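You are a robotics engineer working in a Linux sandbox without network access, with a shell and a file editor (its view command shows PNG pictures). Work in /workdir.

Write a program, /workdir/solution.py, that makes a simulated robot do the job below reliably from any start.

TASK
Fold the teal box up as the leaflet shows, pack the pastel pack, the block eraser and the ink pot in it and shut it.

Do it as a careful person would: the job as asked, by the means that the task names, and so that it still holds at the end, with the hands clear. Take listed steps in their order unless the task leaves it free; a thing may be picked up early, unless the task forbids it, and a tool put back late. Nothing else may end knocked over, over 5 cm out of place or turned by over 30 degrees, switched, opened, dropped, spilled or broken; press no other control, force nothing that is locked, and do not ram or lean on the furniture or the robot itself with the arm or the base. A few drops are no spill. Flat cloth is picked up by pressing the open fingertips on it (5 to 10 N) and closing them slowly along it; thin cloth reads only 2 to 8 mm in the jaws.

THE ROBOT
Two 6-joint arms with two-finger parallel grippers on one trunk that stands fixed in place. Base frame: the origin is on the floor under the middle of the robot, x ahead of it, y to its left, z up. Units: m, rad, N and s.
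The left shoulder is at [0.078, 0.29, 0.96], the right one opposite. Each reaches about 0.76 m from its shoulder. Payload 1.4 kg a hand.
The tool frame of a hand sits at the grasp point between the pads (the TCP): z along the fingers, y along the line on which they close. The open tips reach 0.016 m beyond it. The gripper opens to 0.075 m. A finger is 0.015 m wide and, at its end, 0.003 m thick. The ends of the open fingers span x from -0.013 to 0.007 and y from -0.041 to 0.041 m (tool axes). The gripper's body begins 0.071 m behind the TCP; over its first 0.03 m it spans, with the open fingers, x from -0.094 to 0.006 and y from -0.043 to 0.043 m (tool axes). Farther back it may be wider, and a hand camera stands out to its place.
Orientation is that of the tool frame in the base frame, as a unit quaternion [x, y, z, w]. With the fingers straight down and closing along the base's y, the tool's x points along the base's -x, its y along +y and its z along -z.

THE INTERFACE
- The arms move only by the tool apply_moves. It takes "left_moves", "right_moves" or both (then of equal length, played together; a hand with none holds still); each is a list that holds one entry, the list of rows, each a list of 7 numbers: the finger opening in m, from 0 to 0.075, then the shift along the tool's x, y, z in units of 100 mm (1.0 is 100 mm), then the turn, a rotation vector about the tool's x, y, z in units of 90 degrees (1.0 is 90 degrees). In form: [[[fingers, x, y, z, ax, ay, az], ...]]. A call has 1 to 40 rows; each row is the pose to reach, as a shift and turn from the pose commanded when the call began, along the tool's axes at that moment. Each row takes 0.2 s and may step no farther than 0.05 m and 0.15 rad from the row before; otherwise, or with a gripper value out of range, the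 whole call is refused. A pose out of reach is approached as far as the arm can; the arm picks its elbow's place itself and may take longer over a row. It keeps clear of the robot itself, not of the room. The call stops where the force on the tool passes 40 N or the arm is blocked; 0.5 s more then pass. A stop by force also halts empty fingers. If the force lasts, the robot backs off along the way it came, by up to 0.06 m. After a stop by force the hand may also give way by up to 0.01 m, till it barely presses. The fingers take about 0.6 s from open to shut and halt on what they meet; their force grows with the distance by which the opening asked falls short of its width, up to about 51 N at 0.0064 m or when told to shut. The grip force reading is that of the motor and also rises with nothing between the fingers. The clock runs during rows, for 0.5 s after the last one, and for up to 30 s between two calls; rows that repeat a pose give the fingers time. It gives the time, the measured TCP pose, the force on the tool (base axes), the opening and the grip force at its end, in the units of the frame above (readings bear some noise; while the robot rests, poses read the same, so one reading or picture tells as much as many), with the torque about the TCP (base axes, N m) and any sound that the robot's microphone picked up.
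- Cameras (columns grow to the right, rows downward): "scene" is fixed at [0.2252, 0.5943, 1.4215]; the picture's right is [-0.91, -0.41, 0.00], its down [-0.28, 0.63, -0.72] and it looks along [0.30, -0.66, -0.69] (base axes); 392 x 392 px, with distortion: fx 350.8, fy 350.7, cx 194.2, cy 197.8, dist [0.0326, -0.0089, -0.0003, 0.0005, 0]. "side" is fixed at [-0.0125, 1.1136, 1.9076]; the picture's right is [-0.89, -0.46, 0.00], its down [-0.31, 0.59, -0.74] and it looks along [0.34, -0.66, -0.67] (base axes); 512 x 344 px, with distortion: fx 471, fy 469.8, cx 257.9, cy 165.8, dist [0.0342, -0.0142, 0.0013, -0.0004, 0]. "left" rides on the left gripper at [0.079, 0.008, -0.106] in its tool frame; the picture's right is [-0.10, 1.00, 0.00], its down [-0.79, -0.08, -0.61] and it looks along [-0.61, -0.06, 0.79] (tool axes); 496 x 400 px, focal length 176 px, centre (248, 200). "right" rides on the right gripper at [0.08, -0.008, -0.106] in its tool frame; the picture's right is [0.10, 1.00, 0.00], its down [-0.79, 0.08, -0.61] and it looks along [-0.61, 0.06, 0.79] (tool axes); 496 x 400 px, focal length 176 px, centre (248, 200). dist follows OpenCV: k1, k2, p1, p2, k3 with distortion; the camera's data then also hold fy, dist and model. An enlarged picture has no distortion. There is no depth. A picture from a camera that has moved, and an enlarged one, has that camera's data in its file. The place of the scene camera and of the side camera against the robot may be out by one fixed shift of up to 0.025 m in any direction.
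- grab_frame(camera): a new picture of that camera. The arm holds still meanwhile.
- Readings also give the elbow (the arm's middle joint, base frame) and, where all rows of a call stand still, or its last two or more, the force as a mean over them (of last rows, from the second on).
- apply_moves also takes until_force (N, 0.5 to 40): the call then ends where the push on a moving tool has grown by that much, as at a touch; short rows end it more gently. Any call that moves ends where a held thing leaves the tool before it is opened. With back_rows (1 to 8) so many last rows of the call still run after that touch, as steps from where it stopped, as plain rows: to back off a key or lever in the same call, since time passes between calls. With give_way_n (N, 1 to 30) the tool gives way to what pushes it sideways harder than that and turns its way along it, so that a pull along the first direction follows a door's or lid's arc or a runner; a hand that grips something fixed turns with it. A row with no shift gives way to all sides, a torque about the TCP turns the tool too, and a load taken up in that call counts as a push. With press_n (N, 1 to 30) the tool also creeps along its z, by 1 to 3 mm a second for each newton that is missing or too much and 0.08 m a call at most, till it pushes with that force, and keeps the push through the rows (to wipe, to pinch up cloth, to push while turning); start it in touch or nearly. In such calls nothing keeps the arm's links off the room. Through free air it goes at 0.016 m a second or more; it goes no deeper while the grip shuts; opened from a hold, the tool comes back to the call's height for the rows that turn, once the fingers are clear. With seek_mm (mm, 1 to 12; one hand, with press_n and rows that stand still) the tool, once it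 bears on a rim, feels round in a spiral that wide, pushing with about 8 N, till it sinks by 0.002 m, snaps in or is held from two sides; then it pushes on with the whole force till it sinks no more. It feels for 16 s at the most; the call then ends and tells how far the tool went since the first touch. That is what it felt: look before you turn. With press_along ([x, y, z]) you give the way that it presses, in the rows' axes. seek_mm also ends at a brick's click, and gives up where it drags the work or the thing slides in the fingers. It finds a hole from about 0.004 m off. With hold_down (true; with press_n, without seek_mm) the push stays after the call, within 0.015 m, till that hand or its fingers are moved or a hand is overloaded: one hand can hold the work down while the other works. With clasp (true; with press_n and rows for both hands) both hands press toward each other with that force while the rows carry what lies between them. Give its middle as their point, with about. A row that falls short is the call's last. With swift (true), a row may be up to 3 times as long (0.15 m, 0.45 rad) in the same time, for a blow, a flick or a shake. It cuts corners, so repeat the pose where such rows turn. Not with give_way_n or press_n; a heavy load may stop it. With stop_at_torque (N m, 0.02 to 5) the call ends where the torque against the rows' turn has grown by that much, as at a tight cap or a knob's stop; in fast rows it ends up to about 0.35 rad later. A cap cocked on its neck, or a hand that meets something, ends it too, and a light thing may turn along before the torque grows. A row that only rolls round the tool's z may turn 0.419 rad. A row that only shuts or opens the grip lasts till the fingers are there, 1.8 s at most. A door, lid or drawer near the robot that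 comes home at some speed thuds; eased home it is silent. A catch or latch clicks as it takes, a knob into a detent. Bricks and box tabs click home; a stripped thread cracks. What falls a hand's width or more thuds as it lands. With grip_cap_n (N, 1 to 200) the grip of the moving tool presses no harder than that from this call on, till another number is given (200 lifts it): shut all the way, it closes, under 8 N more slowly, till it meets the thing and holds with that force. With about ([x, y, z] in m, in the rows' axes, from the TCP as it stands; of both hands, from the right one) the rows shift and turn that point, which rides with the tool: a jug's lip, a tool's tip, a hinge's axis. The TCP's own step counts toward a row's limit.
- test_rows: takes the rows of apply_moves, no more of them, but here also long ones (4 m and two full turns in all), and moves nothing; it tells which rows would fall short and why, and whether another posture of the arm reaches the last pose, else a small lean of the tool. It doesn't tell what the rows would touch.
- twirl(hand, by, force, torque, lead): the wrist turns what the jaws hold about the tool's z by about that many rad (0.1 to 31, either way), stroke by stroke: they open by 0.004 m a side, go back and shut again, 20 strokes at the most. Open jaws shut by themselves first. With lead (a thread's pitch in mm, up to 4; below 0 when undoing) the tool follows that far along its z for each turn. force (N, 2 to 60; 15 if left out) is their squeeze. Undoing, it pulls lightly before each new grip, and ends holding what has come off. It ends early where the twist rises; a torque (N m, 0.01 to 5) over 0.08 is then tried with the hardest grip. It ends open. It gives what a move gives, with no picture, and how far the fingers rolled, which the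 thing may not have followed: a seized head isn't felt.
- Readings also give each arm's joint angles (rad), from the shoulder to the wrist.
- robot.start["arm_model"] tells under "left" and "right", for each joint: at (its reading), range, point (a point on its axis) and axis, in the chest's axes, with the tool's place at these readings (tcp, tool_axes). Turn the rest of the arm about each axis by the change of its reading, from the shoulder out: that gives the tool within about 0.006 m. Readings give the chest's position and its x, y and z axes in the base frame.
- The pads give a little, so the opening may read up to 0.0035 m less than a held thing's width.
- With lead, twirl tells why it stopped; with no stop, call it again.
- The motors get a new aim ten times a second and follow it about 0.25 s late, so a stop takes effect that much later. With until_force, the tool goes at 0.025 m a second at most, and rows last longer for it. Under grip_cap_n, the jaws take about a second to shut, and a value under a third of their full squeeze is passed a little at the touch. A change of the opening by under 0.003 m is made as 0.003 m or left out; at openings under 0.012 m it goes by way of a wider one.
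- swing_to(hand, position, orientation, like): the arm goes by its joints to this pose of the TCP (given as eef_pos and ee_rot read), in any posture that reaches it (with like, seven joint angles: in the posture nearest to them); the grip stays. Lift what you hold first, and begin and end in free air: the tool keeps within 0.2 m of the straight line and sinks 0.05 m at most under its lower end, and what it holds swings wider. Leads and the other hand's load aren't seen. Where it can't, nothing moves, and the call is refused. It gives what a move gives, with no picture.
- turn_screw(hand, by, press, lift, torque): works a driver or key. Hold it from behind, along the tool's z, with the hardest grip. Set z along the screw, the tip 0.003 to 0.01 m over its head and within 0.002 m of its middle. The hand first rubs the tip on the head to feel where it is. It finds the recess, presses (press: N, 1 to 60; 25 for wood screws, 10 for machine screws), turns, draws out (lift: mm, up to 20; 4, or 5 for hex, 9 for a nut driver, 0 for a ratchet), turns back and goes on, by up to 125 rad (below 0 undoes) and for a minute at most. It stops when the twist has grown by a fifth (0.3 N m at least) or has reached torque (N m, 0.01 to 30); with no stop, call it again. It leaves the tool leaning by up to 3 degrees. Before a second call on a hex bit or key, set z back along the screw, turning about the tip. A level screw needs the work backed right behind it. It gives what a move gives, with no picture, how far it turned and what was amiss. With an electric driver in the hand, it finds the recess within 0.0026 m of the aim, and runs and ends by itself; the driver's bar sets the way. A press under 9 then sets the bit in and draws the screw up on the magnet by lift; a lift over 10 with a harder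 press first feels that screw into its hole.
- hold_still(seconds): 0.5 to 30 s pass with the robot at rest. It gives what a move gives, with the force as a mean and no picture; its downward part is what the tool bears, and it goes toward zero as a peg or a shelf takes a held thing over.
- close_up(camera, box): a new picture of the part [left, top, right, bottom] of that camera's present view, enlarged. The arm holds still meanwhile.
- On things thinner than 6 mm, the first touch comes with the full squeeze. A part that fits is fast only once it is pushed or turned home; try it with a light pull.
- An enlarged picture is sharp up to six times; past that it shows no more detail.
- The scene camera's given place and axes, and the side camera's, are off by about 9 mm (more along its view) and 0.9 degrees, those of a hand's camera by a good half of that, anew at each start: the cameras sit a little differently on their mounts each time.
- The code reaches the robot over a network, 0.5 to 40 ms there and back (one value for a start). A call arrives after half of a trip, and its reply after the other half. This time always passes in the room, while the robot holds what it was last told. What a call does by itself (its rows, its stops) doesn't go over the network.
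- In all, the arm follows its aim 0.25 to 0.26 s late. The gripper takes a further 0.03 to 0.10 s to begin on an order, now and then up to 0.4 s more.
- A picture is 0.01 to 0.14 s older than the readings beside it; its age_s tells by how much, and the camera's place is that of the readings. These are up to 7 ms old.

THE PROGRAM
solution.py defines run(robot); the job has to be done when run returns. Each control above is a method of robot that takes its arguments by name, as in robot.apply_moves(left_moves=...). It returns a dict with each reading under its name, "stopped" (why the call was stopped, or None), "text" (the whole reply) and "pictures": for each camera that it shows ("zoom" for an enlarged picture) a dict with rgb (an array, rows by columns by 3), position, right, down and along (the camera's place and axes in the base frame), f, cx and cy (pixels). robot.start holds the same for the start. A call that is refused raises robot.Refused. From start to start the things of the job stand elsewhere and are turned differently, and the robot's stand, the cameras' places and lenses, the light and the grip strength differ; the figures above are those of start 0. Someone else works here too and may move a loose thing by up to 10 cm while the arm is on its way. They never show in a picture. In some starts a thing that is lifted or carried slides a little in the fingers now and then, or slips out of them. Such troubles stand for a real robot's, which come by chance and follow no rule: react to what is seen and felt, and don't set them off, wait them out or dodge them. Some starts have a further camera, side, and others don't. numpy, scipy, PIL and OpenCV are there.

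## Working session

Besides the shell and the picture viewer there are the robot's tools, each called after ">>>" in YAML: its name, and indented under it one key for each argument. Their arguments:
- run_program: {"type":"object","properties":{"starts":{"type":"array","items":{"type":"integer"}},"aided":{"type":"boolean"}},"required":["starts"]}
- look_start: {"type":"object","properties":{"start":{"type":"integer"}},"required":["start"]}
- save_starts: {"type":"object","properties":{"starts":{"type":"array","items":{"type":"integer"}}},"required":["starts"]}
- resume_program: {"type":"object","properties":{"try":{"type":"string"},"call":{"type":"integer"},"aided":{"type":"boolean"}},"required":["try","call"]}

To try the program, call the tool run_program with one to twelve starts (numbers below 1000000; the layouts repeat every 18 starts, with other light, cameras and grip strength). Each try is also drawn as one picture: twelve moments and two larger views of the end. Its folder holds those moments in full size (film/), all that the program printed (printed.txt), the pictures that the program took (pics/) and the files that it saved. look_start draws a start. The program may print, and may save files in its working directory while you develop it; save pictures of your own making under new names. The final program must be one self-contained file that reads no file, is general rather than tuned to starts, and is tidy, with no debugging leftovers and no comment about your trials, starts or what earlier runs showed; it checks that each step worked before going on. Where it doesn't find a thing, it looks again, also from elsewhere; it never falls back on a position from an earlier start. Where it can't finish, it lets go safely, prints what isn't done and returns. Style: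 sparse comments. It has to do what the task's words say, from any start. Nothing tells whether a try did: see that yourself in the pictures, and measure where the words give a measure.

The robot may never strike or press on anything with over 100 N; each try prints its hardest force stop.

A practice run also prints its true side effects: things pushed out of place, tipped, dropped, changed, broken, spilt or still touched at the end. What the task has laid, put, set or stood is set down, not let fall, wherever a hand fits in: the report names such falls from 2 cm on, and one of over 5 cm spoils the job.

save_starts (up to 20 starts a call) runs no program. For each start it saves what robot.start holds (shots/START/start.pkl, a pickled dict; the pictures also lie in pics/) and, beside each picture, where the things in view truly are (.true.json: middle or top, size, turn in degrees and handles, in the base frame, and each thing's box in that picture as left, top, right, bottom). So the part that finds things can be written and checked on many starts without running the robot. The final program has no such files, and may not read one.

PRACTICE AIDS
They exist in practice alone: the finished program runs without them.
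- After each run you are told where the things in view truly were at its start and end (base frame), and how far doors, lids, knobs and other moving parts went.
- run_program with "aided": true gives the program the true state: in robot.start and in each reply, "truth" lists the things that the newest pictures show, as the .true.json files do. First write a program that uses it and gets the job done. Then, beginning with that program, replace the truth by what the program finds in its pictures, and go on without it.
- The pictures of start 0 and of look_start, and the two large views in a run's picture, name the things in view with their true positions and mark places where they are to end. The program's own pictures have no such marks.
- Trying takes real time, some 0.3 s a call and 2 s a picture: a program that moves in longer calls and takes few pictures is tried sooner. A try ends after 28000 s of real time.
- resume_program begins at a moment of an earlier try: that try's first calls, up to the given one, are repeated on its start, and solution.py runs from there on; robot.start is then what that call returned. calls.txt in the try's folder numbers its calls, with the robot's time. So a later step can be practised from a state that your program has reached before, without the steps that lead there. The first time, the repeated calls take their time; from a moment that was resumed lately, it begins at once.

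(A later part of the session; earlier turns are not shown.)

View /workdir/tmp/all_side.png

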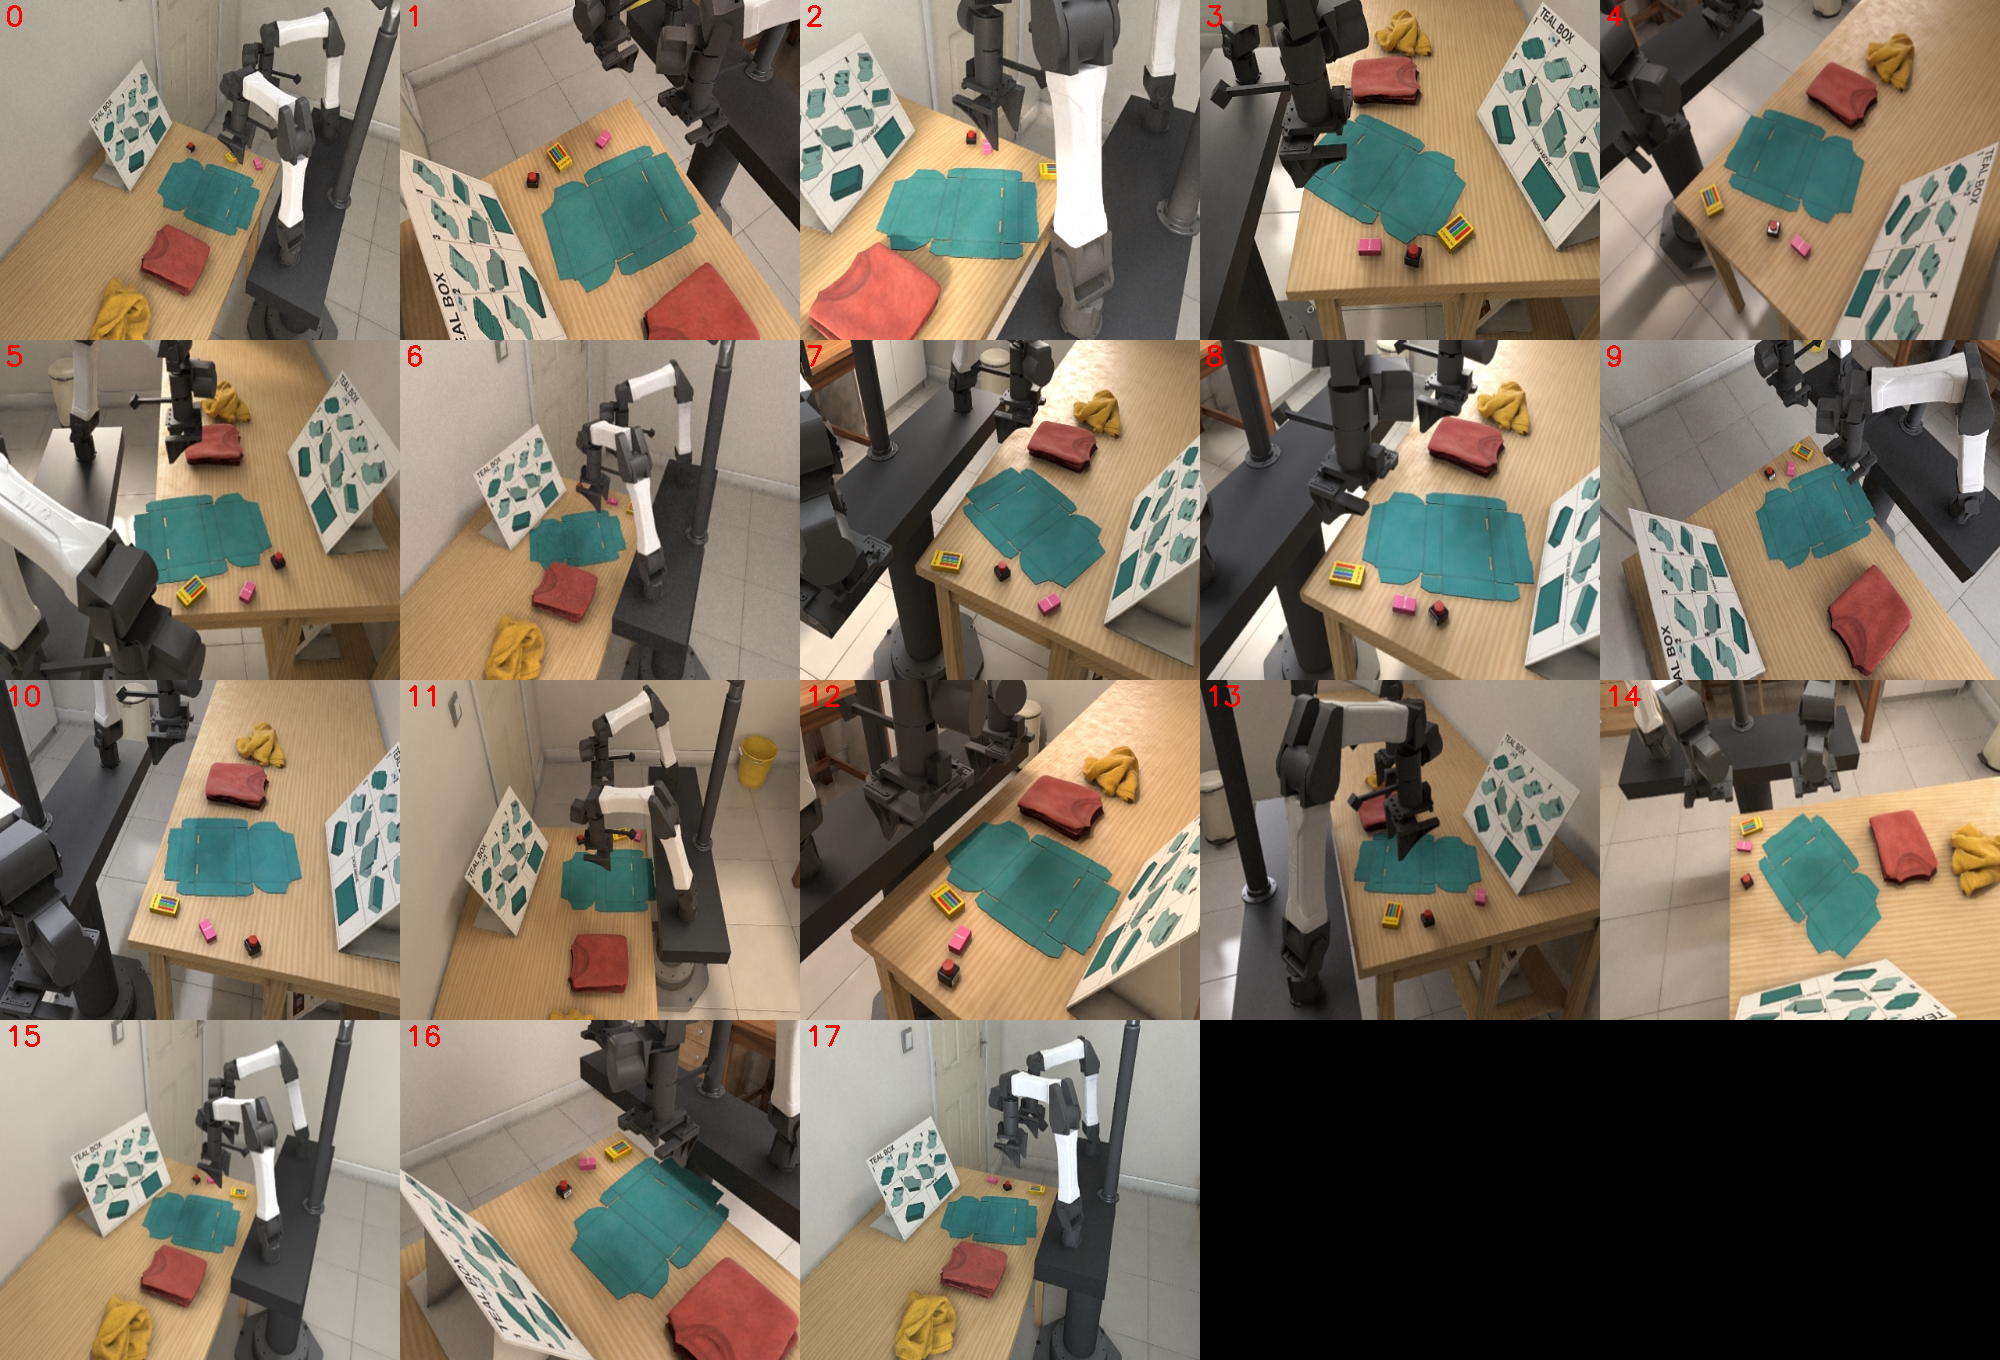

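```bash
cd /workdir; cat > tmp/tab.py <<'E'
import json,glob,pickle,numpy as np
for s in range(18):
    th={}
    for f in glob.glob(f'shots/{s}/pics/*.true.json'):
        for t in json.load(open(f))['things']: th[t['name']]=t
    d=pickle.load(open(f'shots/{s}/start.pkl','rb'))
    b=th['teal box']
    print(s,'box',b['centre'],b['size'],b['yaw'],'chest',d['chest position'], 'cam',d['pictures']['scene']['position'], len(th))
    for n in ['pastel pack','block eraser','ink pot']:
        t=th.get(n); print('     ',n,t and (t['centre'],t['size'],t['yaw']))
    print('    ',[k[9:] for k in th if k not in ['pastel pack','block eraser','ink pot']])
E
python3 tmp/tab.py; cat shots/1/pics/000_side.true.json
```

```text
0 box [0.411, 0.104, 0.741] [0.203, 0.128, 0.003] -85.0 chest [-0.0001, 0.0, 0.9602] cam [0.2252 0.5943 1.4215] 16
      pastel pack ([0.433, -0.11, 0.748], [0.045, 0.075, 0.017], -36.0)
      block eraser ([0.319, -0.12, 0.748], [0.028, 0.05, 0.016], 38.0)
      ink pot ([0.638, -0.056, 0.755], [0.034, 0.034, 0.031], 167.0)
     ['', 'inside', 'wall top', 'front wall', 'inner wall', 'left front ear', 'right front ear', 'left side', 'right side', 'back wall', 'left back ear', 'right back ear', 'lid']
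1 box [0.458, 0.07, 0.741] [0.203, 0.128, 0.003] -98.0 chest [-0.0002, 0.0002, 0.96] cam [-0.0609  0.9165  2.0074] 16
      pastel pack ([0.592, -0.158, 0.748], [0.045, 0.075, 0.017], 8.0)
      block eraser ([0.444, -0.137, 0.748], [0.028, 0.05, 0.016], -69.0)
      ink pot ([0.689, -0.136, 0.755], [0.034, 0.034, 0.031], -34.0)
     ['', 'inside', 'inner wall', 'wall top', 'front wall', 'left front ear', 'right front ear', 'right side', 'left side', 'right back ear', 'back wall', 'left back ear', 'right lid wing']
2 box [0.408, 0.099, 0.741] [0.203, 0.128, 0.003] -61.0 chest [0.0001, 0.0001, 0.9599] cam [ 0.1556 -1.2796  1.754 ] 16
      pastel pack ([0.295, -0.119, 0.748], [0.045, 0.075, 0.017], -59.0)
      block eraser ([0.523, -0.106, 0.748], [0.028, 0.05, 0.016], -145.0)
      ink pot ([0.588, -0.108, 0.755], [0.034, 0.034, 0.031], -59.0)
     ['', 'inside', 'left front ear', 'front wall', 'left side', 'wall top', 'inner wall', 'left back ear', 'back wall', 'right front ear', 'right side', 'left lid wing', 'lid']
3 box [0.388, 0.128, 0.741] [0.203, 0.128, 0.003] -123.0 chest [-0.0001, 0.0, 0.9599] cam [-0.1721  0.7452  1.5984] 16
      pastel pack ([0.601, -0.08, 0.75], [0.045, 0.075, 0.017], 126.0)
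      block eraser ([0.405, -0.102, 0.748], [0.028, 0.05, 0.016], 88.0)
      ink pot ([0.501, -0.127, 0.755], [0.034, 0.034, 0.031], 72.0)
     ['', 'inside', 'right front ear', 'right side', 'front wall', 'wall top', 'inner wall', 'right back ear', 'right lid wing', 'back wall', 'left front ear', 'left side', 'lid']
4 box [0.5, 0.12, 0.741] [0.203, 0.128, 0.003] -74.0 chest [-0.0, 0.0, 0.9601] cam [0.2014 0.8041 1.7639] 16
      pastel pack ([0.429, -0.11, 0.748], [0.045, 0.075, 0.017], -114.0)
      block eraser ([0.705, -0.044, 0.748], [0.028, 0.05, 0.016], -92.0)
      ink pot ([0.622, -0.057, 0.755], [0.034, 0.034, 0.031], -64.0)
     ['', 'inside', 'right front ear', 'inner wall', 'left front ear', 'wall top', 'front wall', 'right side', 'left side', 'right back ear', 'left back ear', 'back wall', 'd t-shirt']
5 box [0.379, 0.108, 0.741] [0.203, 0.128, 0.003] -84.0 chest [-0.0, -0.0001, 0.9599] cam [0.1462 1.0067 1.6264] 16
      pastel pack ([0.395, -0.077, 0.748], [0.045, 0.075, 0.017], 130.0)
      block eraser ([0.549, -0.085, 0.748], [0.028, 0.05, 0.016], 147.0)
      ink pot ([0.652, -0.001, 0.755], [0.034, 0.034, 0.031], 108.0)
     ['', 'inside', 'left side', 'left front ear', 'front wall', 'left back ear', 'wall top', 'back wall', 'inner wall', 'left lid wing', 'right side', 'lid', 'right front ear']
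6 box [0.417, 0.035, 0.741] [0.203, 0.128, 0.003] -59.0 chest [-0.0002, -0.0, 0.9599] cam [0.376  0.6056 1.4499] 16
      pastel pack ([0.273, -0.193, 0.748], [0.045, 0.075, 0.017], 177.0)
      block eraser ([0.384, -0.196, 0.748], [0.028, 0.05, 0.016], 89.0)
      ink pot ([0.57, -0.221, 0.755], [0.034, 0.034, 0.031], 40.0)
     ['', 'inside', 'left front ear', 'left side', 'front wall', 'wall top', 'inner wall', 'left back ear', 'right front ear', 'back wall', 'right side', 'd t-shirt', 'left lid wing']
7 box [0.362, 0.113, 0.741] [0.203, 0.128, 0.003] -115.0 chest [0.0, 0.0, 0.9598] cam [0.2603 0.6169 1.4648] 16
      pastel pack ([0.26, -0.142, 0.748], [0.045, 0.075, 0.017], 105.0)
      block eraser ([0.543, -0.131, 0.748], [0.028, 0.05, 0.016], 146.0)
      ink pot ([0.404, -0.105, 0.755], [0.034, 0.034, 0.031], 149.0)
     ['', 'inside', 'front wall', 'wall top', 'inner wall', 'right front ear', 'right side', 'back wall', 'left front ear', 'left side', 'right back ear', 'left back ear', 'lid']
8 box [0.493, 0.11, 0.742] [0.203, 0.128, 0.003] 109.0 chest [-0.0001, 0.0001, 0.96] cam [-0.0943 -1.1114  1.8708] 16
      pastel pack ([0.267, -0.105, 0.748], [0.045, 0.075, 0.017], -75.0)
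      block eraser ([0.416, -0.108, 0.748], [0.028, 0.05, 0.016], -75.0)
      ink pot ([0.491, -0.092, 0.755], [0.034, 0.034, 0.031], -27.0)
     ['', 'inside', 'right back ear', 'right lid wing', 'right side', 'back wall', 'lid', 'left lid wing', 'lid flap', 'right front ear', 'd t-shirt', 'left back ear', 'front wall']
9 box [0.346, -0.006, 0.741] [0.203, 0.128, 0.003] -104.0 chest [0.0, -0.0001, 0.9601] cam [0.3262 0.6888 1.3285] 16
      pastel pack ([0.305, -0.228, 0.748], [0.045, 0.075, 0.017], -155.0)
      block eraser ([0.383, -0.197, 0.748], [0.028, 0.05, 0.016], -40.0)
      ink pot ([0.463, -0.232, 0.755], [0.034, 0.034, 0.031], -175.0)
     ['', 'inside', 'front wall', 'wall top', 'inner wall', 'left front ear', 'left side', 'right front ear', 'right side', 'back wall', 'right back ear', 'left back ear', 'right lid wing']
10 box [0.465, 0.128, 0.741] [0.203, 0.128, 0.003] -80.0 chest [-0.0001, 0.0001, 0.9599] cam [0.3013 0.6509 1.4408] 16
      pastel pack ([0.355, -0.076, 0.748], [0.045, 0.075, 0.017], 88.0)
      block eraser ([0.487, -0.122, 0.748], [0.028, 0.05, 0.016], 38.0)
      ink pot ([0.608, -0.138, 0.755], [0.034, 0.034, 0.031], -144.0)
     ['', 'inside', 'inner wall', 'wall top', 'front wall', 'left front ear', 'right front ear', 'left side', 'right side', 'back wall', 'left back ear', 'right back ear', 'd t-shirt']
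11 box [0.314, 0.078, 0.741] [0.203, 0.128, 0.003] -88.0 chest [0.0001, 0.0003, 0.9599] cam [0.3824 0.6254 1.509 ] 16
      pastel pack ([0.311, -0.136, 0.748], [0.045, 0.075, 0.017], -70.0)
      block eraser ([0.223, -0.132, 0.748], [0.028, 0.05, 0.016], -16.0)
      ink pot ([0.503, -0.103, 0.755], [0.034, 0.034, 0.031], -67.0)
     ['', 'inside', 'left back ear', 'left side', 'back wall', 'left lid wing', 'left front ear', 'right side', 'lid', 'right back ear', 'front wall', 'wall top', 'right front ear']
12 box [0.433, 0.058, 0.742] [0.203, 0.128, 0.003] 87.0 chest [0.0, -0.0002, 0.96] cam [0.0827 0.9148 1.5504] 16
      pastel pack ([0.268, -0.112, 0.748], [0.045, 0.075, 0.017], 77.0)
      block eraser ([0.353, -0.169, 0.748], [0.028, 0.05, 0.016], 7.0)
      ink pot ([0.378, -0.236, 0.755], [0.034, 0.034, 0.031], 95.0)
     ['', 'inside', 'lid', 'lid flap', 'back wall', 'left lid wing', 'right lid wing', 'left back ear', 'right back ear', 'left side', 'right side', 'front wall', 'd t-shirt']
13 box [0.392, 0.167, 0.742] [0.203, 0.128, 0.003] -108.0 chest [0.0, -0.0002, 0.9601] cam [0.015  0.7126 1.3061] 16
      pastel pack ([0.302, -0.051, 0.748], [0.045, 0.075, 0.017], 155.0)
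      block eraser ([0.578, -0.058, 0.748], [0.028, 0.05, 0.016], -28.0)
      ink pot ([0.397, -0.092, 0.755], [0.034, 0.034, 0.031], 95.0)
     ['', 'inside', 'front wall', 'wall top', 'inner wall', 'left front ear', 'left side', 'right front ear', 'back wall', 'right side', 'left back ear', 'd t-shirt', 'right back ear']
14 box [0.446, 0.194, 0.741] [0.203, 0.128, 0.003] -60.0 chest [-0.0003, -0.0001, 0.9598] cam [0.0286 0.6419 1.4797] 16
      pastel pack ([0.291, 0.002, 0.748], [0.045, 0.075, 0.017], 13.0)
      block eraser ([0.358, -0.025, 0.748], [0.028, 0.05, 0.016], 165.0)
      ink pot ([0.472, -0.02, 0.755], [0.034, 0.034, 0.031], 28.0)
     ['', 'inside', 'left front ear', 'front wall', 'wall top', 'inner wall', 'left side', 'right front ear', 'left back ear', 'back wall', 'right side', 'left lid wing', 'right back ear']
15 box [0.399, 0.13, 0.741] [0.203, 0.128, 0.003] -80.0 chest [0.0, 0.0, 0.96] cam [0.4063 0.7789 1.3945] 16
      pastel pack ([0.305, -0.082, 0.748], [0.045, 0.075, 0.017], -77.0)
      block eraser ([0.453, -0.114, 0.748], [0.028, 0.05, 0.016], 121.0)
      ink pot ([0.527, -0.081, 0.755], [0.034, 0.034, 0.031], 158.0)
     ['', 'inside', 'front wall', 'wall top', 'inner wall', 'left front ear', 'right front ear', 'left side', 'right side', 'back wall', 'left back ear', 'right back ear', 'lid']
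16 box [0.284, 0.128, 0.741] [0.203, 0.128, 0.003] -83.0 chest [0.0001, 0.0004, 0.96] cam [ 0.3641 -0.6044  1.3677] 16
      pastel pack ([0.255, -0.095, 0.748], [0.045, 0.075, 0.017], -92.0)
      block eraser ([0.361, -0.113, 0.748], [0.028, 0.05, 0.016], 58.0)
      ink pot ([0.473, -0.073, 0.755], [0.034, 0.034, 0.031], -172.0)
     ['', 'inside', 'back wall', 'left back ear', 'lid', 'left side', 'left lid wing', 'right front ear', 'front wall', 'right side', 'right back ear', 'lid flap', 'left front ear']
17 box [0.391, 0.117, 0.741] [0.203, 0.128, 0.003] -77.0 chest [0.0, 0.0001, 0.9598] cam [0.4421 0.8213 1.3205] 16
      pastel pack ([0.288, -0.115, 0.748], [0.045, 0.075, 0.017], 97.0)
      block eraser ([0.521, -0.116, 0.748], [0.028, 0.05, 0.016], -92.0)
      ink pot ([0.432, -0.088, 0.755], [0.034, 0.034, 0.031], -40.0)
     ['', 'inside', 'right front ear', 'left front ear', 'front wall', 'wall top', 'inner wall', 'left side', 'right side', 'left back ear', 'back wall', 'right back ear', 'd t-shirt']
{"time_s": 0.0, "things": [{"name": "teal box", "centre": [0.458, 0.07, 0.741], "size": [0.203, 0.128, 0.003], "yaw": -98.0, "tilt": 0, "foot_top_z": [0.74, 0.743], "box": [259, 163, 352, 256]}, {"name": "pastel pack", "centre": [0.592, -0.158, 0.748], "size": [0.045, 0.075, 0.017], "yaw": 8.0, "tilt": 0, "foot_top_z": [0.74, 0.757], "box": [188, 144, 221, 176]}, {"name": "teal box inside", "top": [0.459, 0.07, 0.743], "size": [0.176, 0.091], "yaw": -98.0}, {"name": "block eraser", "centre": [0.444, -0.137, 0.748], "size": [0.028, 0.05, 0.016], "yaw": -69.0, "tilt": 0, "foot_top_z": [0.74, 0.756], "box": [250, 131, 270, 152]}, {"name": "ink pot", "centre": [0.689, -0.136, 0.755], "size": [0.034, 0.034, 0.031], "yaw": -34.0, "tilt": 0, "foot_top_z": [0.74, 0.771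], "box": [162, 173, 179, 191]}, {"name": "teal box inner wall", "centre": [0.324, 0.088, 0.741], "handles": [[0.311, 0.09, 0.741]], "moves": "turns", "axis": [0.13, 0.99, 0.0], "pivot": [0.345, 0.085, 0.741], "now": 0.0, "shut_open": [90.0, 0.0], "box": [326, 153, 386, 224]}, {"name": "teal box wall top", "centre": [0.348, 0.085, 0.741], "moves": "turns", "axis": [0.13, 0.99, 0.0], "pivot": [0.352, 0.084, 0.741], "now": -0.0, "shut_open": [90.0, 0.0], "box": [323, 158, 370, 225]}, {"name": "teal box front wall", "centre": [0.373, 0.081, 0.741], "moves": "turns", "axis": [0.13, 0.99, 0.0], "pivot": [0.394, 0.079, 0.741], "now": -0.0, "shut_open": [90.0, 0.0], "box": [307, 158, 369, 234]}, {"name": "teal box left front ear", "centre": [0.387, 0.204, 0.741], "handles": [[0.365, 0.198, 0.741]], "moves": "turns", "axis": [0.13, 0.99, 0.0], "pivot": [0.414, 0.201, 0.741], "now": -0.0, "shut_open": [90.0, 0.0], "box": [351, 225, 380, 250]}, {"name": "teal box right front ear", "centre": [0.354, -0.04, 0.741], "handles": [[0.334, -0.033, 0.741]], "moves": "turns", "axis": [0.13, 0.99, 0.0], "pivot": [0.381, -0.045, 0.741], "now": -0.0, "shut_open": [90.0, 0.0], "box": [298, 147, 325, 163]}, {"name": "teal box right side", "centre": [0.441, -0.052, 0.741], "moves": "turns", "axis": [-0.99, 0.13, 0.0], "pivot": [0.444, -0.03, 0.741], "now": 0.0, "shut_open": [90.0, 0.0], "box": [252, 151, 306, 181]}, {"name": "teal box left side", "centre": [0.474, 0.192, 0.741], "moves": "turns", "axis": [0.99, -0.13, 0.0], "pivot": [0.471, 0.171, 0.741], "now": 0.0, "shut_open": [90.0, 0.0], "box": [298, 233, 361, 273]}, {"name": "teal box right back ear", "centre": [0.526, -0.063, 0.741], "handles": [[0.544, -0.061, 0.741]], "moves": "turns", "axis": [-0.13, -0.99, 0.0], "pivot": [0.502, -0.061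, 0.741], "now": 0.0, "shut_open": [90.0, 0.0], "box": [236, 167, 259, 186]}, {"name": "teal box back wall", "centre": [0.543, 0.059, 0.741], "moves": "turns", "axis": [-0.13, -0.99, 0.0], "pivot": [0.521, 0.062, 0.741], "now": -0.0, "shut_open": [90.0, 0.0], "box": [241, 181, 298, 263]}, {"name": "teal box left back ear", "centre": [0.558, 0.181, 0.741], "handles": [[0.575, 0.17, 0.741]], "moves": "turns", "axis": [-0.13, -0.99, 0.0], "pivot": [0.534, 0.185, 0.741], "now": 0.0, "shut_open": [90.0, 0.0], "box": [278, 256, 308, 278]}, {"name": "teal box right lid wing", "centre": [0.61, -0.064, 0.741], "handles": [[0.618, -0.076, 0.741]], "moves": "turns", "axis": [-0.99, 0.13, 0.0], "pivot": [0.61, -0.048, 0.741], "now": 0.0, "shut_open": [90.0, 0.0], "box": [197, 183, 240, 205]}]}
```

>>> run_program:
  starts: [2]
  aided: true

```text
start 2: the program ran to its end; ended at 0 s after 6 calls; force stops 0; side effects: none; picture: runs/002_start2/film.png
truly, at the start (base frame, m): teal box middle [0.408, 0.099, 0.741], turned -61.0 degrees; pastel pack middle [0.295, -0.119, 0.748], turned -59.0 degrees; teal box inside top [0.41, 0.1, 0.743], turned -61.0 degrees; block eraser middle [0.523, -0.106, 0.748], turned -145.0 degrees; ink pot middle [0.588, -0.108, 0.755], turned -59.0 degrees; teal box left front ear middle [0.271, 0.163, 0.741], turned to -0.0 degrees (shut 90.0, open 0.0); teal box front wall middle [0.334, 0.057, 0.741], turned to -0.0 degrees (shut 90.0, open 0.0); teal box left side middle [0.348, 0.206, 0.741], turned to 0.0 degrees (shut 90.0, open 0.0); teal box wall top middle [0.312, 0.045, 0.741], turned to -0.0 degrees (shut 90.0, open 0.0); teal box inner wall middle [0.291, 0.033, 0.741], turned to 0.0 degrees (shut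 90.0, open 0.0); teal box left back ear middle [0.422, 0.248, 0.741], turned to 0.0 degrees (shut 90.0, open 0.0); teal box back wall middle [0.483, 0.141, 0.741], turned to -0.0 degrees (shut 90.0, open 0.0); teal box right front ear middle [0.392, -0.051, 0.741], turned to -0.0 degrees (shut 90.0, open 0.0); teal box right side middle [0.469, -0.008, 0.741], turned to 0.0 degrees (shut 90.0, open 0.0); teal box left lid wing middle [0.5, 0.28, 0.741], turned to 0.0 degrees (shut 90.0, open 0.0); teal box lid middle [0.553, 0.181, 0.741], turned to -0.0 degrees (shut 90.0, open 0.0)
truly, at the end (base frame, m): teal box middle [0.408, 0.099, 0.741], turned -61.0 degrees; pastel pack middle [0.295, -0.119, 0.748], turned -59.0 degrees; teal box inside top [0.41, 0.1, 0.743], turned -61.0 degrees; block eraser middle [0.523, -0.106, 0.748], turned -145.0 degrees; ink pot middle [0.588, -0.108, 0.755], turned -59.0 degrees; teal box left front ear middle [0.271, 0.163, 0.741], turned to -0.0 degrees (shut 90.0, open 0.0); teal box front wall middle [0.334, 0.057, 0.741], turned to -0.0 degrees (shut 90.0, open 0.0); teal box left side middle [0.348, 0.206, 0.741], turned to 0.0 degrees (shut 90.0, open 0.0); teal box wall top middle [0.312, 0.045, 0.741], turned to -0.0 degrees (shut 90.0, open 0.0); teal box inner wall middle [0.291, 0.033, 0.741], turned to 0.0 degrees (shut 90.0, open 0.0); teal box left back ear middle [0.422, 0.248, 0.741], turned to 0.0 degrees (shut 90.0, open 0.0); teal box back wall middle [0.483, 0.141, 0.741], turned to -0.0 degrees (shut 90.0, open 0.0); teal box right front ear middle [0.392, -0.051, 0.741], turned to -0.0 degrees (shut 90.0, open 0.0); teal box right side middle [0.469, -0.008, 0.741], turned to 0.0 degrees (shut 90.0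, open 0.0); teal box left lid wing middle [0.5, 0.28, 0.741], turned to 0.0 degrees (shut 90.0, open 0.0); teal box lid middle [0.553, 0.181, 0.741], turned to -0.0 degrees (shut 90.0, open 0.0)
truly, parts that move: teal box left front ear turns from 90 (shut) to 0 (open) degrees: -0 at the start, -0 to -0 on the way, -0 at the end; teal box front wall turns from 90 (shut) to 0 (open) degrees: -0 at the start, -0 to -0 on the way, -0 at the end; teal box left side turns from 90 (shut) to 0 (open) degrees: 0 at the start, 0 to 0 on the way, 0 at the end; teal box wall top turns from 90 (shut) to 0 (open) degrees: -0 at the start, -0 to -0 on the way, -0 at the end; teal box inner wall turns from 90 (shut) to 0 (open) degrees: 0 at the start, 0 to 0 on the way, 0 at the end; teal box left back ear turns from 90 (shut) to 0 (open) degrees: 0 at the start, 0 to 0 on the way, 0 at the end; teal box back wall turns from 90 (shut) to 0 (open) degrees: -0 at the start, -0 to -0 on the way, -0 at the end; teal box right front ear turns from 90 (shut) to 0 (open) degrees: -0 at the start, -0 to -0 on the way, -0 at the end
```

```bash
cd /workdir; ls -R runs/002_start2; cat runs/002_start2/calls.txt; python3 -c "
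import cv2
print(cv2.imread('runs/002_start2/pics/001_zoom.png').shape)"
```

```text
runs/002_start2:
calls.txt
film
film.png
pics
printed.txt
solution.py

runs/002_start2/film:
00_0s.png
01_0s.png
02_0s.png
03_0s.png
04_0s.png
05_0s.png
06_0s.png
07_0s.png
08_0s.png
09_0s.png
10_0s.png
11_0s.png

runs/002_start2/pics:
000_left.json
000_left.png
000_right.json
000_right.png
000_scene.json
000_scene.png
000_side.json
000_side.png
001_zoom.json
001_zoom.png
002_zoom.json
002_zoom.png
003_zoom.json
003_zoom.png
004_zoom.json
004_zoom.png
005_zoom.json
005_zoom.png
006_zoom.json
006_zoom.png
1 0.0 s close_up
2 0.1 s close_up
3 0.1 s close_up
4 0.1 s close_up
5 0.1 s close_up
6 0.1 s close_up
(392, 392, 3)
```

View /workdir/runs/002_start2/pics/001_zoom.png

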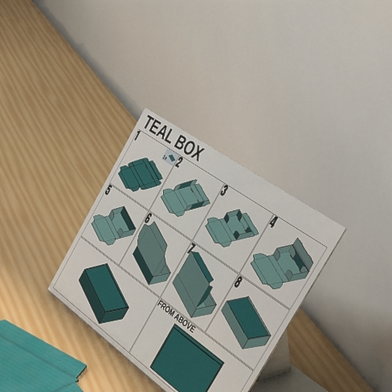

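View /workdir/runs/002_start2/film.png

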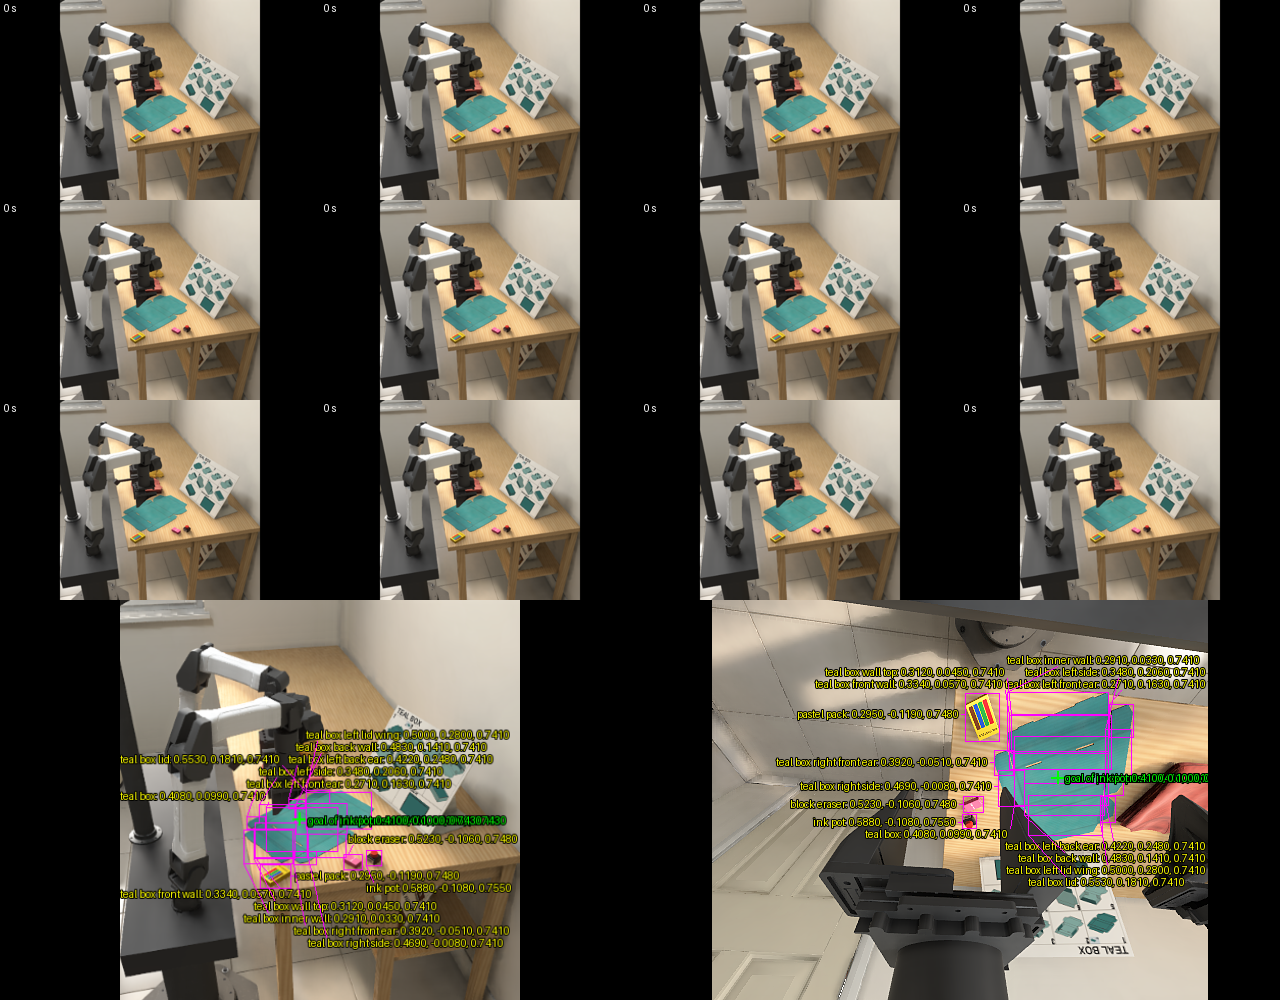

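```bash
cd /workdir; cat > solution.py <<'E'
import numpy as np
from scipy.spatial.transform import Rotation as Rot

DOWN=np.array([[-1,0,0],[0,1,0],[0,0,-1.]])
class Arm:
    def __init__(s,robot,name):
        s.robot=robot; s.name=name
        s.p=np.array(robot.start[name+'_eef_pos']); s.R=Rot.from_quat(robot.start[name+'_ee_rot']).as_matrix(); s.g=0.075
    def go(s,p,R,g=None,**k):
        g=s.g if g is None else g
        p=np.array(p,float)
        d=s.R.T@(p-s.p); rv=Rot.from_matrix(s.R.T@R).as_rotvec()
        n=int(max(1,np.ceil(np.linalg.norm(d)/0.03),np.ceil(np.linalg.norm(rv)/0.12)))
        rows=[[g]+list(d*10*i/n)+list(rv/(np.pi/2)*i/n) for i in range(1,n+1)]
        r=s.robot.apply_moves(**{s.name+'_moves':[rows]},**k)
        s.p=p;s.R=R;s.g=g
        print(r['text']); print(list(r['pictures']))
        return r
def run(robot):
    L=Arm(robot,'left')
    R=Rot.from_euler('y',-60,degrees=True).as_matrix()@DOWN
    L.go([0.55,0.1,1.0],R)
    robot.grab_frame(camera='left')
    robot.close_up(camera='left',box=[150,20,350,200])
    R=Rot.from_euler('y',-45,degrees=True).as_matrix()@DOWN
    L.go([0.55,0.1,1.05],R)
    robot.grab_frame(camera='left')
    robot.close_up(camera='left',box=[150,20,350,200])
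    R=Rot.from_euler('y',5,degrees=True).as_matrix()@DOWN
    L.go([0.55,0.1,1.0],R)
    robot.grab_frame(camera='left')
    robot.close_up(camera='left',box=[150,20,350,200])
E
```

```text
(no output)
```

>>> run_program:
  starts: [0]
  aided: true

```text
start 0: the program ran to its end; ended at 5 s after 9 calls; force stops 0; side effects: none; picture: runs/003_start0/film.png
truly, at the start (base frame, m): teal box middle [0.411, 0.104, 0.741], turned -85.0 degrees; pastel pack middle [0.433, -0.11, 0.748], turned -36.0 degrees; teal box inside top [0.413, 0.104, 0.743], turned -85.0 degrees; block eraser middle [0.319, -0.12, 0.748], turned 38.0 degrees; ink pot middle [0.638, -0.056, 0.755], turned 167.0 degrees; teal box wall top middle [0.301, 0.094, 0.741], turned to -0.0 degrees (shut 90.0, open 0.0); teal box front wall middle [0.326, 0.096, 0.741], turned to -0.0 degrees (shut 90.0, open 0.0); teal box inner wall middle [0.276, 0.092, 0.741], turned to 0.0 degrees (shut 90.0, open 0.0); teal box left front ear middle [0.313, 0.219, 0.741], turned to -0.0 degrees (shut 90.0, open 0.0); teal box right front ear middle [0.334, -0.026, 0.741], turned to -0.0 degrees (shut 90.0, open 0.0); teal box left side middle [0.4, 0.227, 0.741], turned to 0.0 degrees (shut 90.0, open 0.0); teal box right side middle [0.422, -0.019, 0.741], turned to 0.0 degrees (shut 90.0, open 0.0); teal box back wall middle [0.496, 0.111, 0.741], turned to -0.0 degrees (shut 90.0, open 0.0); teal box left back ear middle [0.485, 0.234, 0.741], turned to 0.0 degrees (shut 90.0, open 0.0); teal box right back ear middle [0.506, -0.011, 0.741], turned to 0.0 degrees (shut 90.0, open 0.0); teal box lid middle [0.577, 0.118, 0.741], turned to -0.0 degrees (shut 90.0, open 0.0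)
truly, at the end (base frame, m): teal box middle [0.411, 0.104, 0.741], turned -85.0 degrees; pastel pack middle [0.433, -0.11, 0.748], turned -36.0 degrees; teal box inside top [0.413, 0.104, 0.743], turned -85.0 degrees; block eraser middle [0.319, -0.12, 0.748], turned 38.0 degrees; ink pot middle [0.638, -0.056, 0.755], turned 167.0 degrees; teal box right front ear middle [0.334, -0.026, 0.741], turned to -0.0 degrees (shut 90.0, open 0.0); teal box lid middle [0.577, 0.118, 0.741], turned to -0.0 degrees (shut 90.0, open 0.0); teal box back wall middle [0.496, 0.111, 0.741], turned to -0.0 degrees (shut 90.0, open 0.0); teal box right side middle [0.422, -0.019, 0.741], turned to 0.0 degrees (shut 90.0, open 0.0); teal box right lid wing middle [0.589, 0.006, 0.741], turned to 0.0 degrees (shut 90.0, open 0.0); teal box lid flap middle [0.652, 0.125, 0.741], turned to 0.0 degrees (shut 90.0, open 0.0); teal box right back ear middle [0.506, -0.011, 0.741], turned to 0.0 degrees (shut 90.0, open 0.0); teal box left lid wing middle [0.57, 0.231, 0.741], turned to 0.0 degrees (shut 90.0, open 0.0); teal box left back ear middle [0.485, 0.234, 0.741], turned to 0.0 degrees (shut 90.0, open 0.0); teal box inner wall middle [0.276, 0.092, 0.741], turned to 0.0 degrees (shut 90.0, open 0.0); teal box wall top middle [0.301, 0.094, 0.741], turned to -0.0 degrees (shut 90.0, open 0.0)
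truly, parts that move: teal box wall top turns from 90 (shut) to 0 (open) degrees: -0 at the start, -0 to -0 on the way, -0 at the end; teal box front wall turns from 90 (shut) to 0 (open) degrees: -0 at the start, -0 to -0 on the way, -0 at the end; teal box inner wall turns from 90 (shut) to 0 (open) degrees: 0 at the start, 0 to 0 on the way, 0 at the end; teal box left front ear turns from 90 (shut) to 0 (open) degrees: -0 at the start, -0 to -0 on the way, -0 at the end; teal box right front ear turns from 90 (shut) to 0 (open) degrees: -0 at the start, -0 to -0 on the way, -0 at the end; teal box left side turns from 90 (shut) to 0 (open) degrees: 0 at the start, 0 to 0 on the way, 0 at the end; teal box right side turns from 90 (shut) to 0 (open) degrees: 0 at the start, 0 to 0 on the way, 0 at the end; teal box back wall turns from 90 (shut) to 0 (open) degrees: -0 at the start, -0 to -0 on the way, -0 at the end
t: 2.4
left_eef_pos: [0.5411, 0.0955, 1.0021]
left_ee_rot: [0.003, 0.875, -0.009, 0.484]
left_force: [0.4, -1.6, 0.9]
left_torque: [-0.01, 0.07, 0.01]
left_opening: 0.075
left_finger_force: 0.1
left_joint angles: [0.506, 0.333, 0.0, 1.635, 0.22, 1.977, 0.288]
left_elbow: [0.1529, 0.2482, 1.2101]
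right_eef_pos: [0.2968, -0.1503, 0.9983]
right_ee_rot: [-0.004, 1.0, 0.004, -0.004]
right_force: [1.0, 0.0, -0.1]
right_torque: [0.02, -0.02, 0.01]
right_opening: 0.075
right_finger_force: 0.0
right_joint angles: [0.485, 0.182, 0.0, 1.557, 1.407, 1.559, 0.476]
right_elbow: [0.1199, -0.2689, 1.22]
left joints allow a turn about the tool's z of: [2.269, -1.745]
chest position: [-0.0001, 0.0, 0.9602]
chest axes: [[1.0, 0.0, 0.0], [0.0, 1.0, 0.0], [0.0, 0.0, 1.0]]
[]
t: 3.5
left_eef_pos: [0.5598, 0.095, 1.0693]
left_ee_rot: [-0.002, 0.907, -0.007, 0.422]
left_force: [-2.5, 1.3, -0.5]
left_torque: [0.04, -0.01, 0.04]
left_opening: 0.075
left_finger_force: 0.0
left_joint angles: [0.468, 0.532, 0.0, 0.986, 0.806, 1.913, 0.325]
left_elbow: [0.197, 0.2309, 1.1879]
right_eef_pos: [0.2968, -0.1502, 0.9983]
right_ee_rot: [-0.004, 1.0, 0.004, -0.004]
right_force: [0.1, 0.7, 0.3]
right_torque: [0.0, 0.01, 0.01]
right_opening: 0.075
right_finger_force: 0.0
right_joint angles: [0.485, 0.182, 0.0, 1.557, 1.407, 1.559, 0.476]
right_elbow: [0.1199, -0.2689, 1.22]
left joints allow a turn about the tool's z of: [2.443, -1.745]
chest position: [-0.0001, 0.0, 0.9602]
chest axes: [[1.0, 0.0, 0.0], [0.0, 1.0, 0.0], [0.0, 0.0, 1.0]]
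[]
t: 4.7
left_eef_pos: [0.5515, 0.0996, 1.0428]
left_ee_rot: [0.002, 0.952, 0.002, 0.305]
left_force: [-1.7, 0.2, -0.9]
left_torque: [0.01, -0.03, -0.05]
left_opening: 0.075
left_finger_force: 0.0
left_joint angles: [0.436, 0.888, 0.0, 0.337, 1.342, 1.822, 0.356]
left_elbow: [0.2642, 0.2049, 1.1269]
left hand out of reach, approached as far as the arm can: row 3 (row 3: the arm can't take that pose from this posture; short by 0.007 m and 0.14 rad)
right_eef_pos: [0.2968, -0.1503, 0.9983]
right_ee_rot: [-0.004, 1.0, 0.004, -0.004]
right_force: [0.3, -0.8, -0.1]
right_torque: [0.0, -0.02, 0.0]
right_opening: 0.075
right_finger_force: 0.2
right_joint angles: [0.483, 0.182, 0.0, 1.557, 1.407, 1.559, 0.476]
right_elbow: [0.1199, -0.2689, 1.22]
left joints allow a turn about the tool's z of: [0.0, -0.175]
chest position: [-0.0001, 0.0, 0.9602]
chest axes: [[1.0, 0.0, 0.0], [0.0, 1.0, 0.0], [0.0, 0.0, 1.0]]
[]
```

```bash
cd /workdir; ls runs/003_start0/pics; python3 -c "
import cv2,glob,numpy as np
fs=sorted(glob.glob('runs/003_start0/pics/00[1-9]*.png'))
ims=[cv2.resize(cv2.imread(f),(620,500)) for f in fs]
cv2.imwrite('tmp/a.png',np.vstack([np.hstack(ims[0::2]),np.hstack(ims[1::2])]))"
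```

```text
000_left.json
000_left.png
000_right.json
000_right.png
000_scene.json
000_scene.png
000_side.json
000_side.png
002_left.json
002_left.png
003_zoom.json
003_zoom.png
005_left.json
005_left.png
006_zoom.json
006_zoom.png
008_left.json
008_left.png
009_zoom.json
009_zoom.png
```

View /workdir/tmp/a.png

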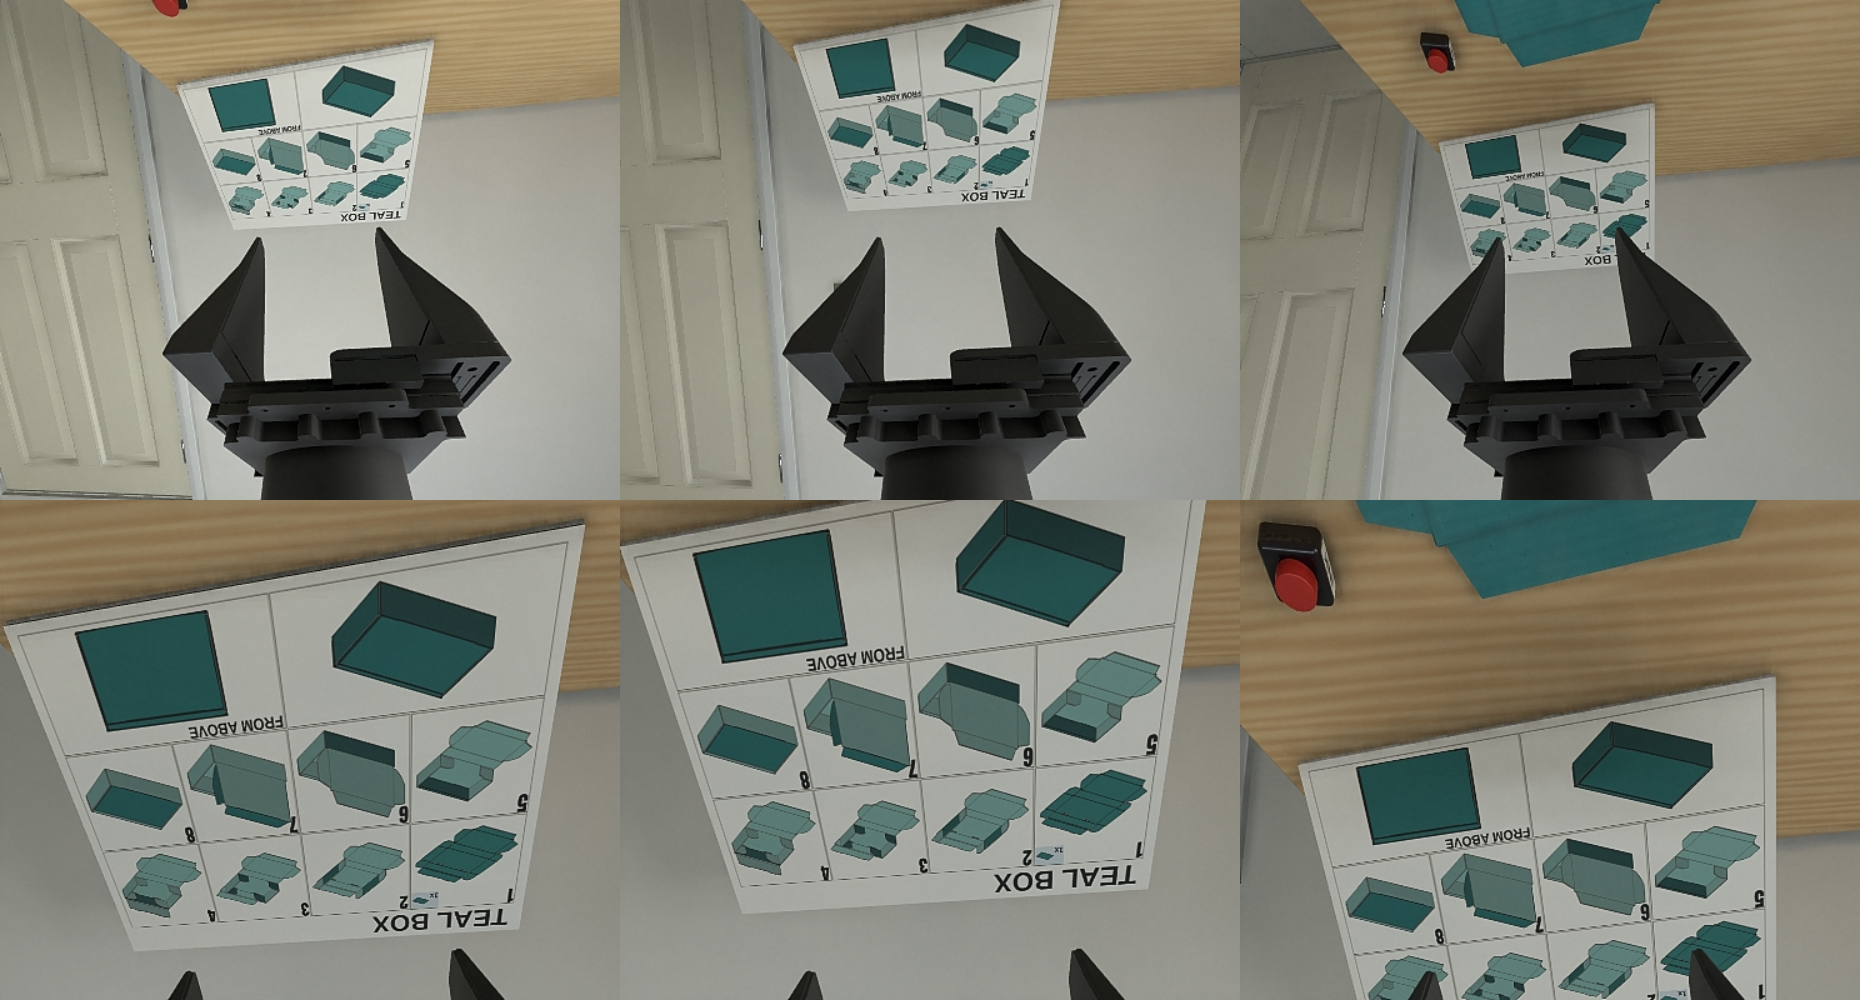

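```bash
cd /workdir; python3 - <<'E'
s=open('solution.py').read()
s=s[:s.index('def run')]+'''
def run(robot):
    L=Arm(robot,'left')
    R=Rot.from_euler('y',-80,degrees=True).as_matrix()@DOWN
    L.go([0.62,0.13,1.02],R)
    robot.grab_frame(camera='left')
    R=Rot.from_euler('y',-65,degrees=True).as_matrix()@DOWN
    L.go([0.62,0.13,1.05],R)
    robot.grab_frame(camera='left')
    for x in (165,225,285):
        for y in (50,100):
            robot.close_up(camera='left',box=[x,y,x+80,y+65])
    R=Rot.from_euler('y',15,degrees=True).as_matrix()@DOWN
    L.go([0.40,0.1,0.95],DOWN)
    L.go([0.40,0.1,0.90],R)
    robot.grab_frame(camera='left')
    L.go([0.50,0.1,0.90],DOWN)
    robot.grab_frame(camera='left')
'''
open('solution.py','w').write(s)
E
```

```text
(no output)
```

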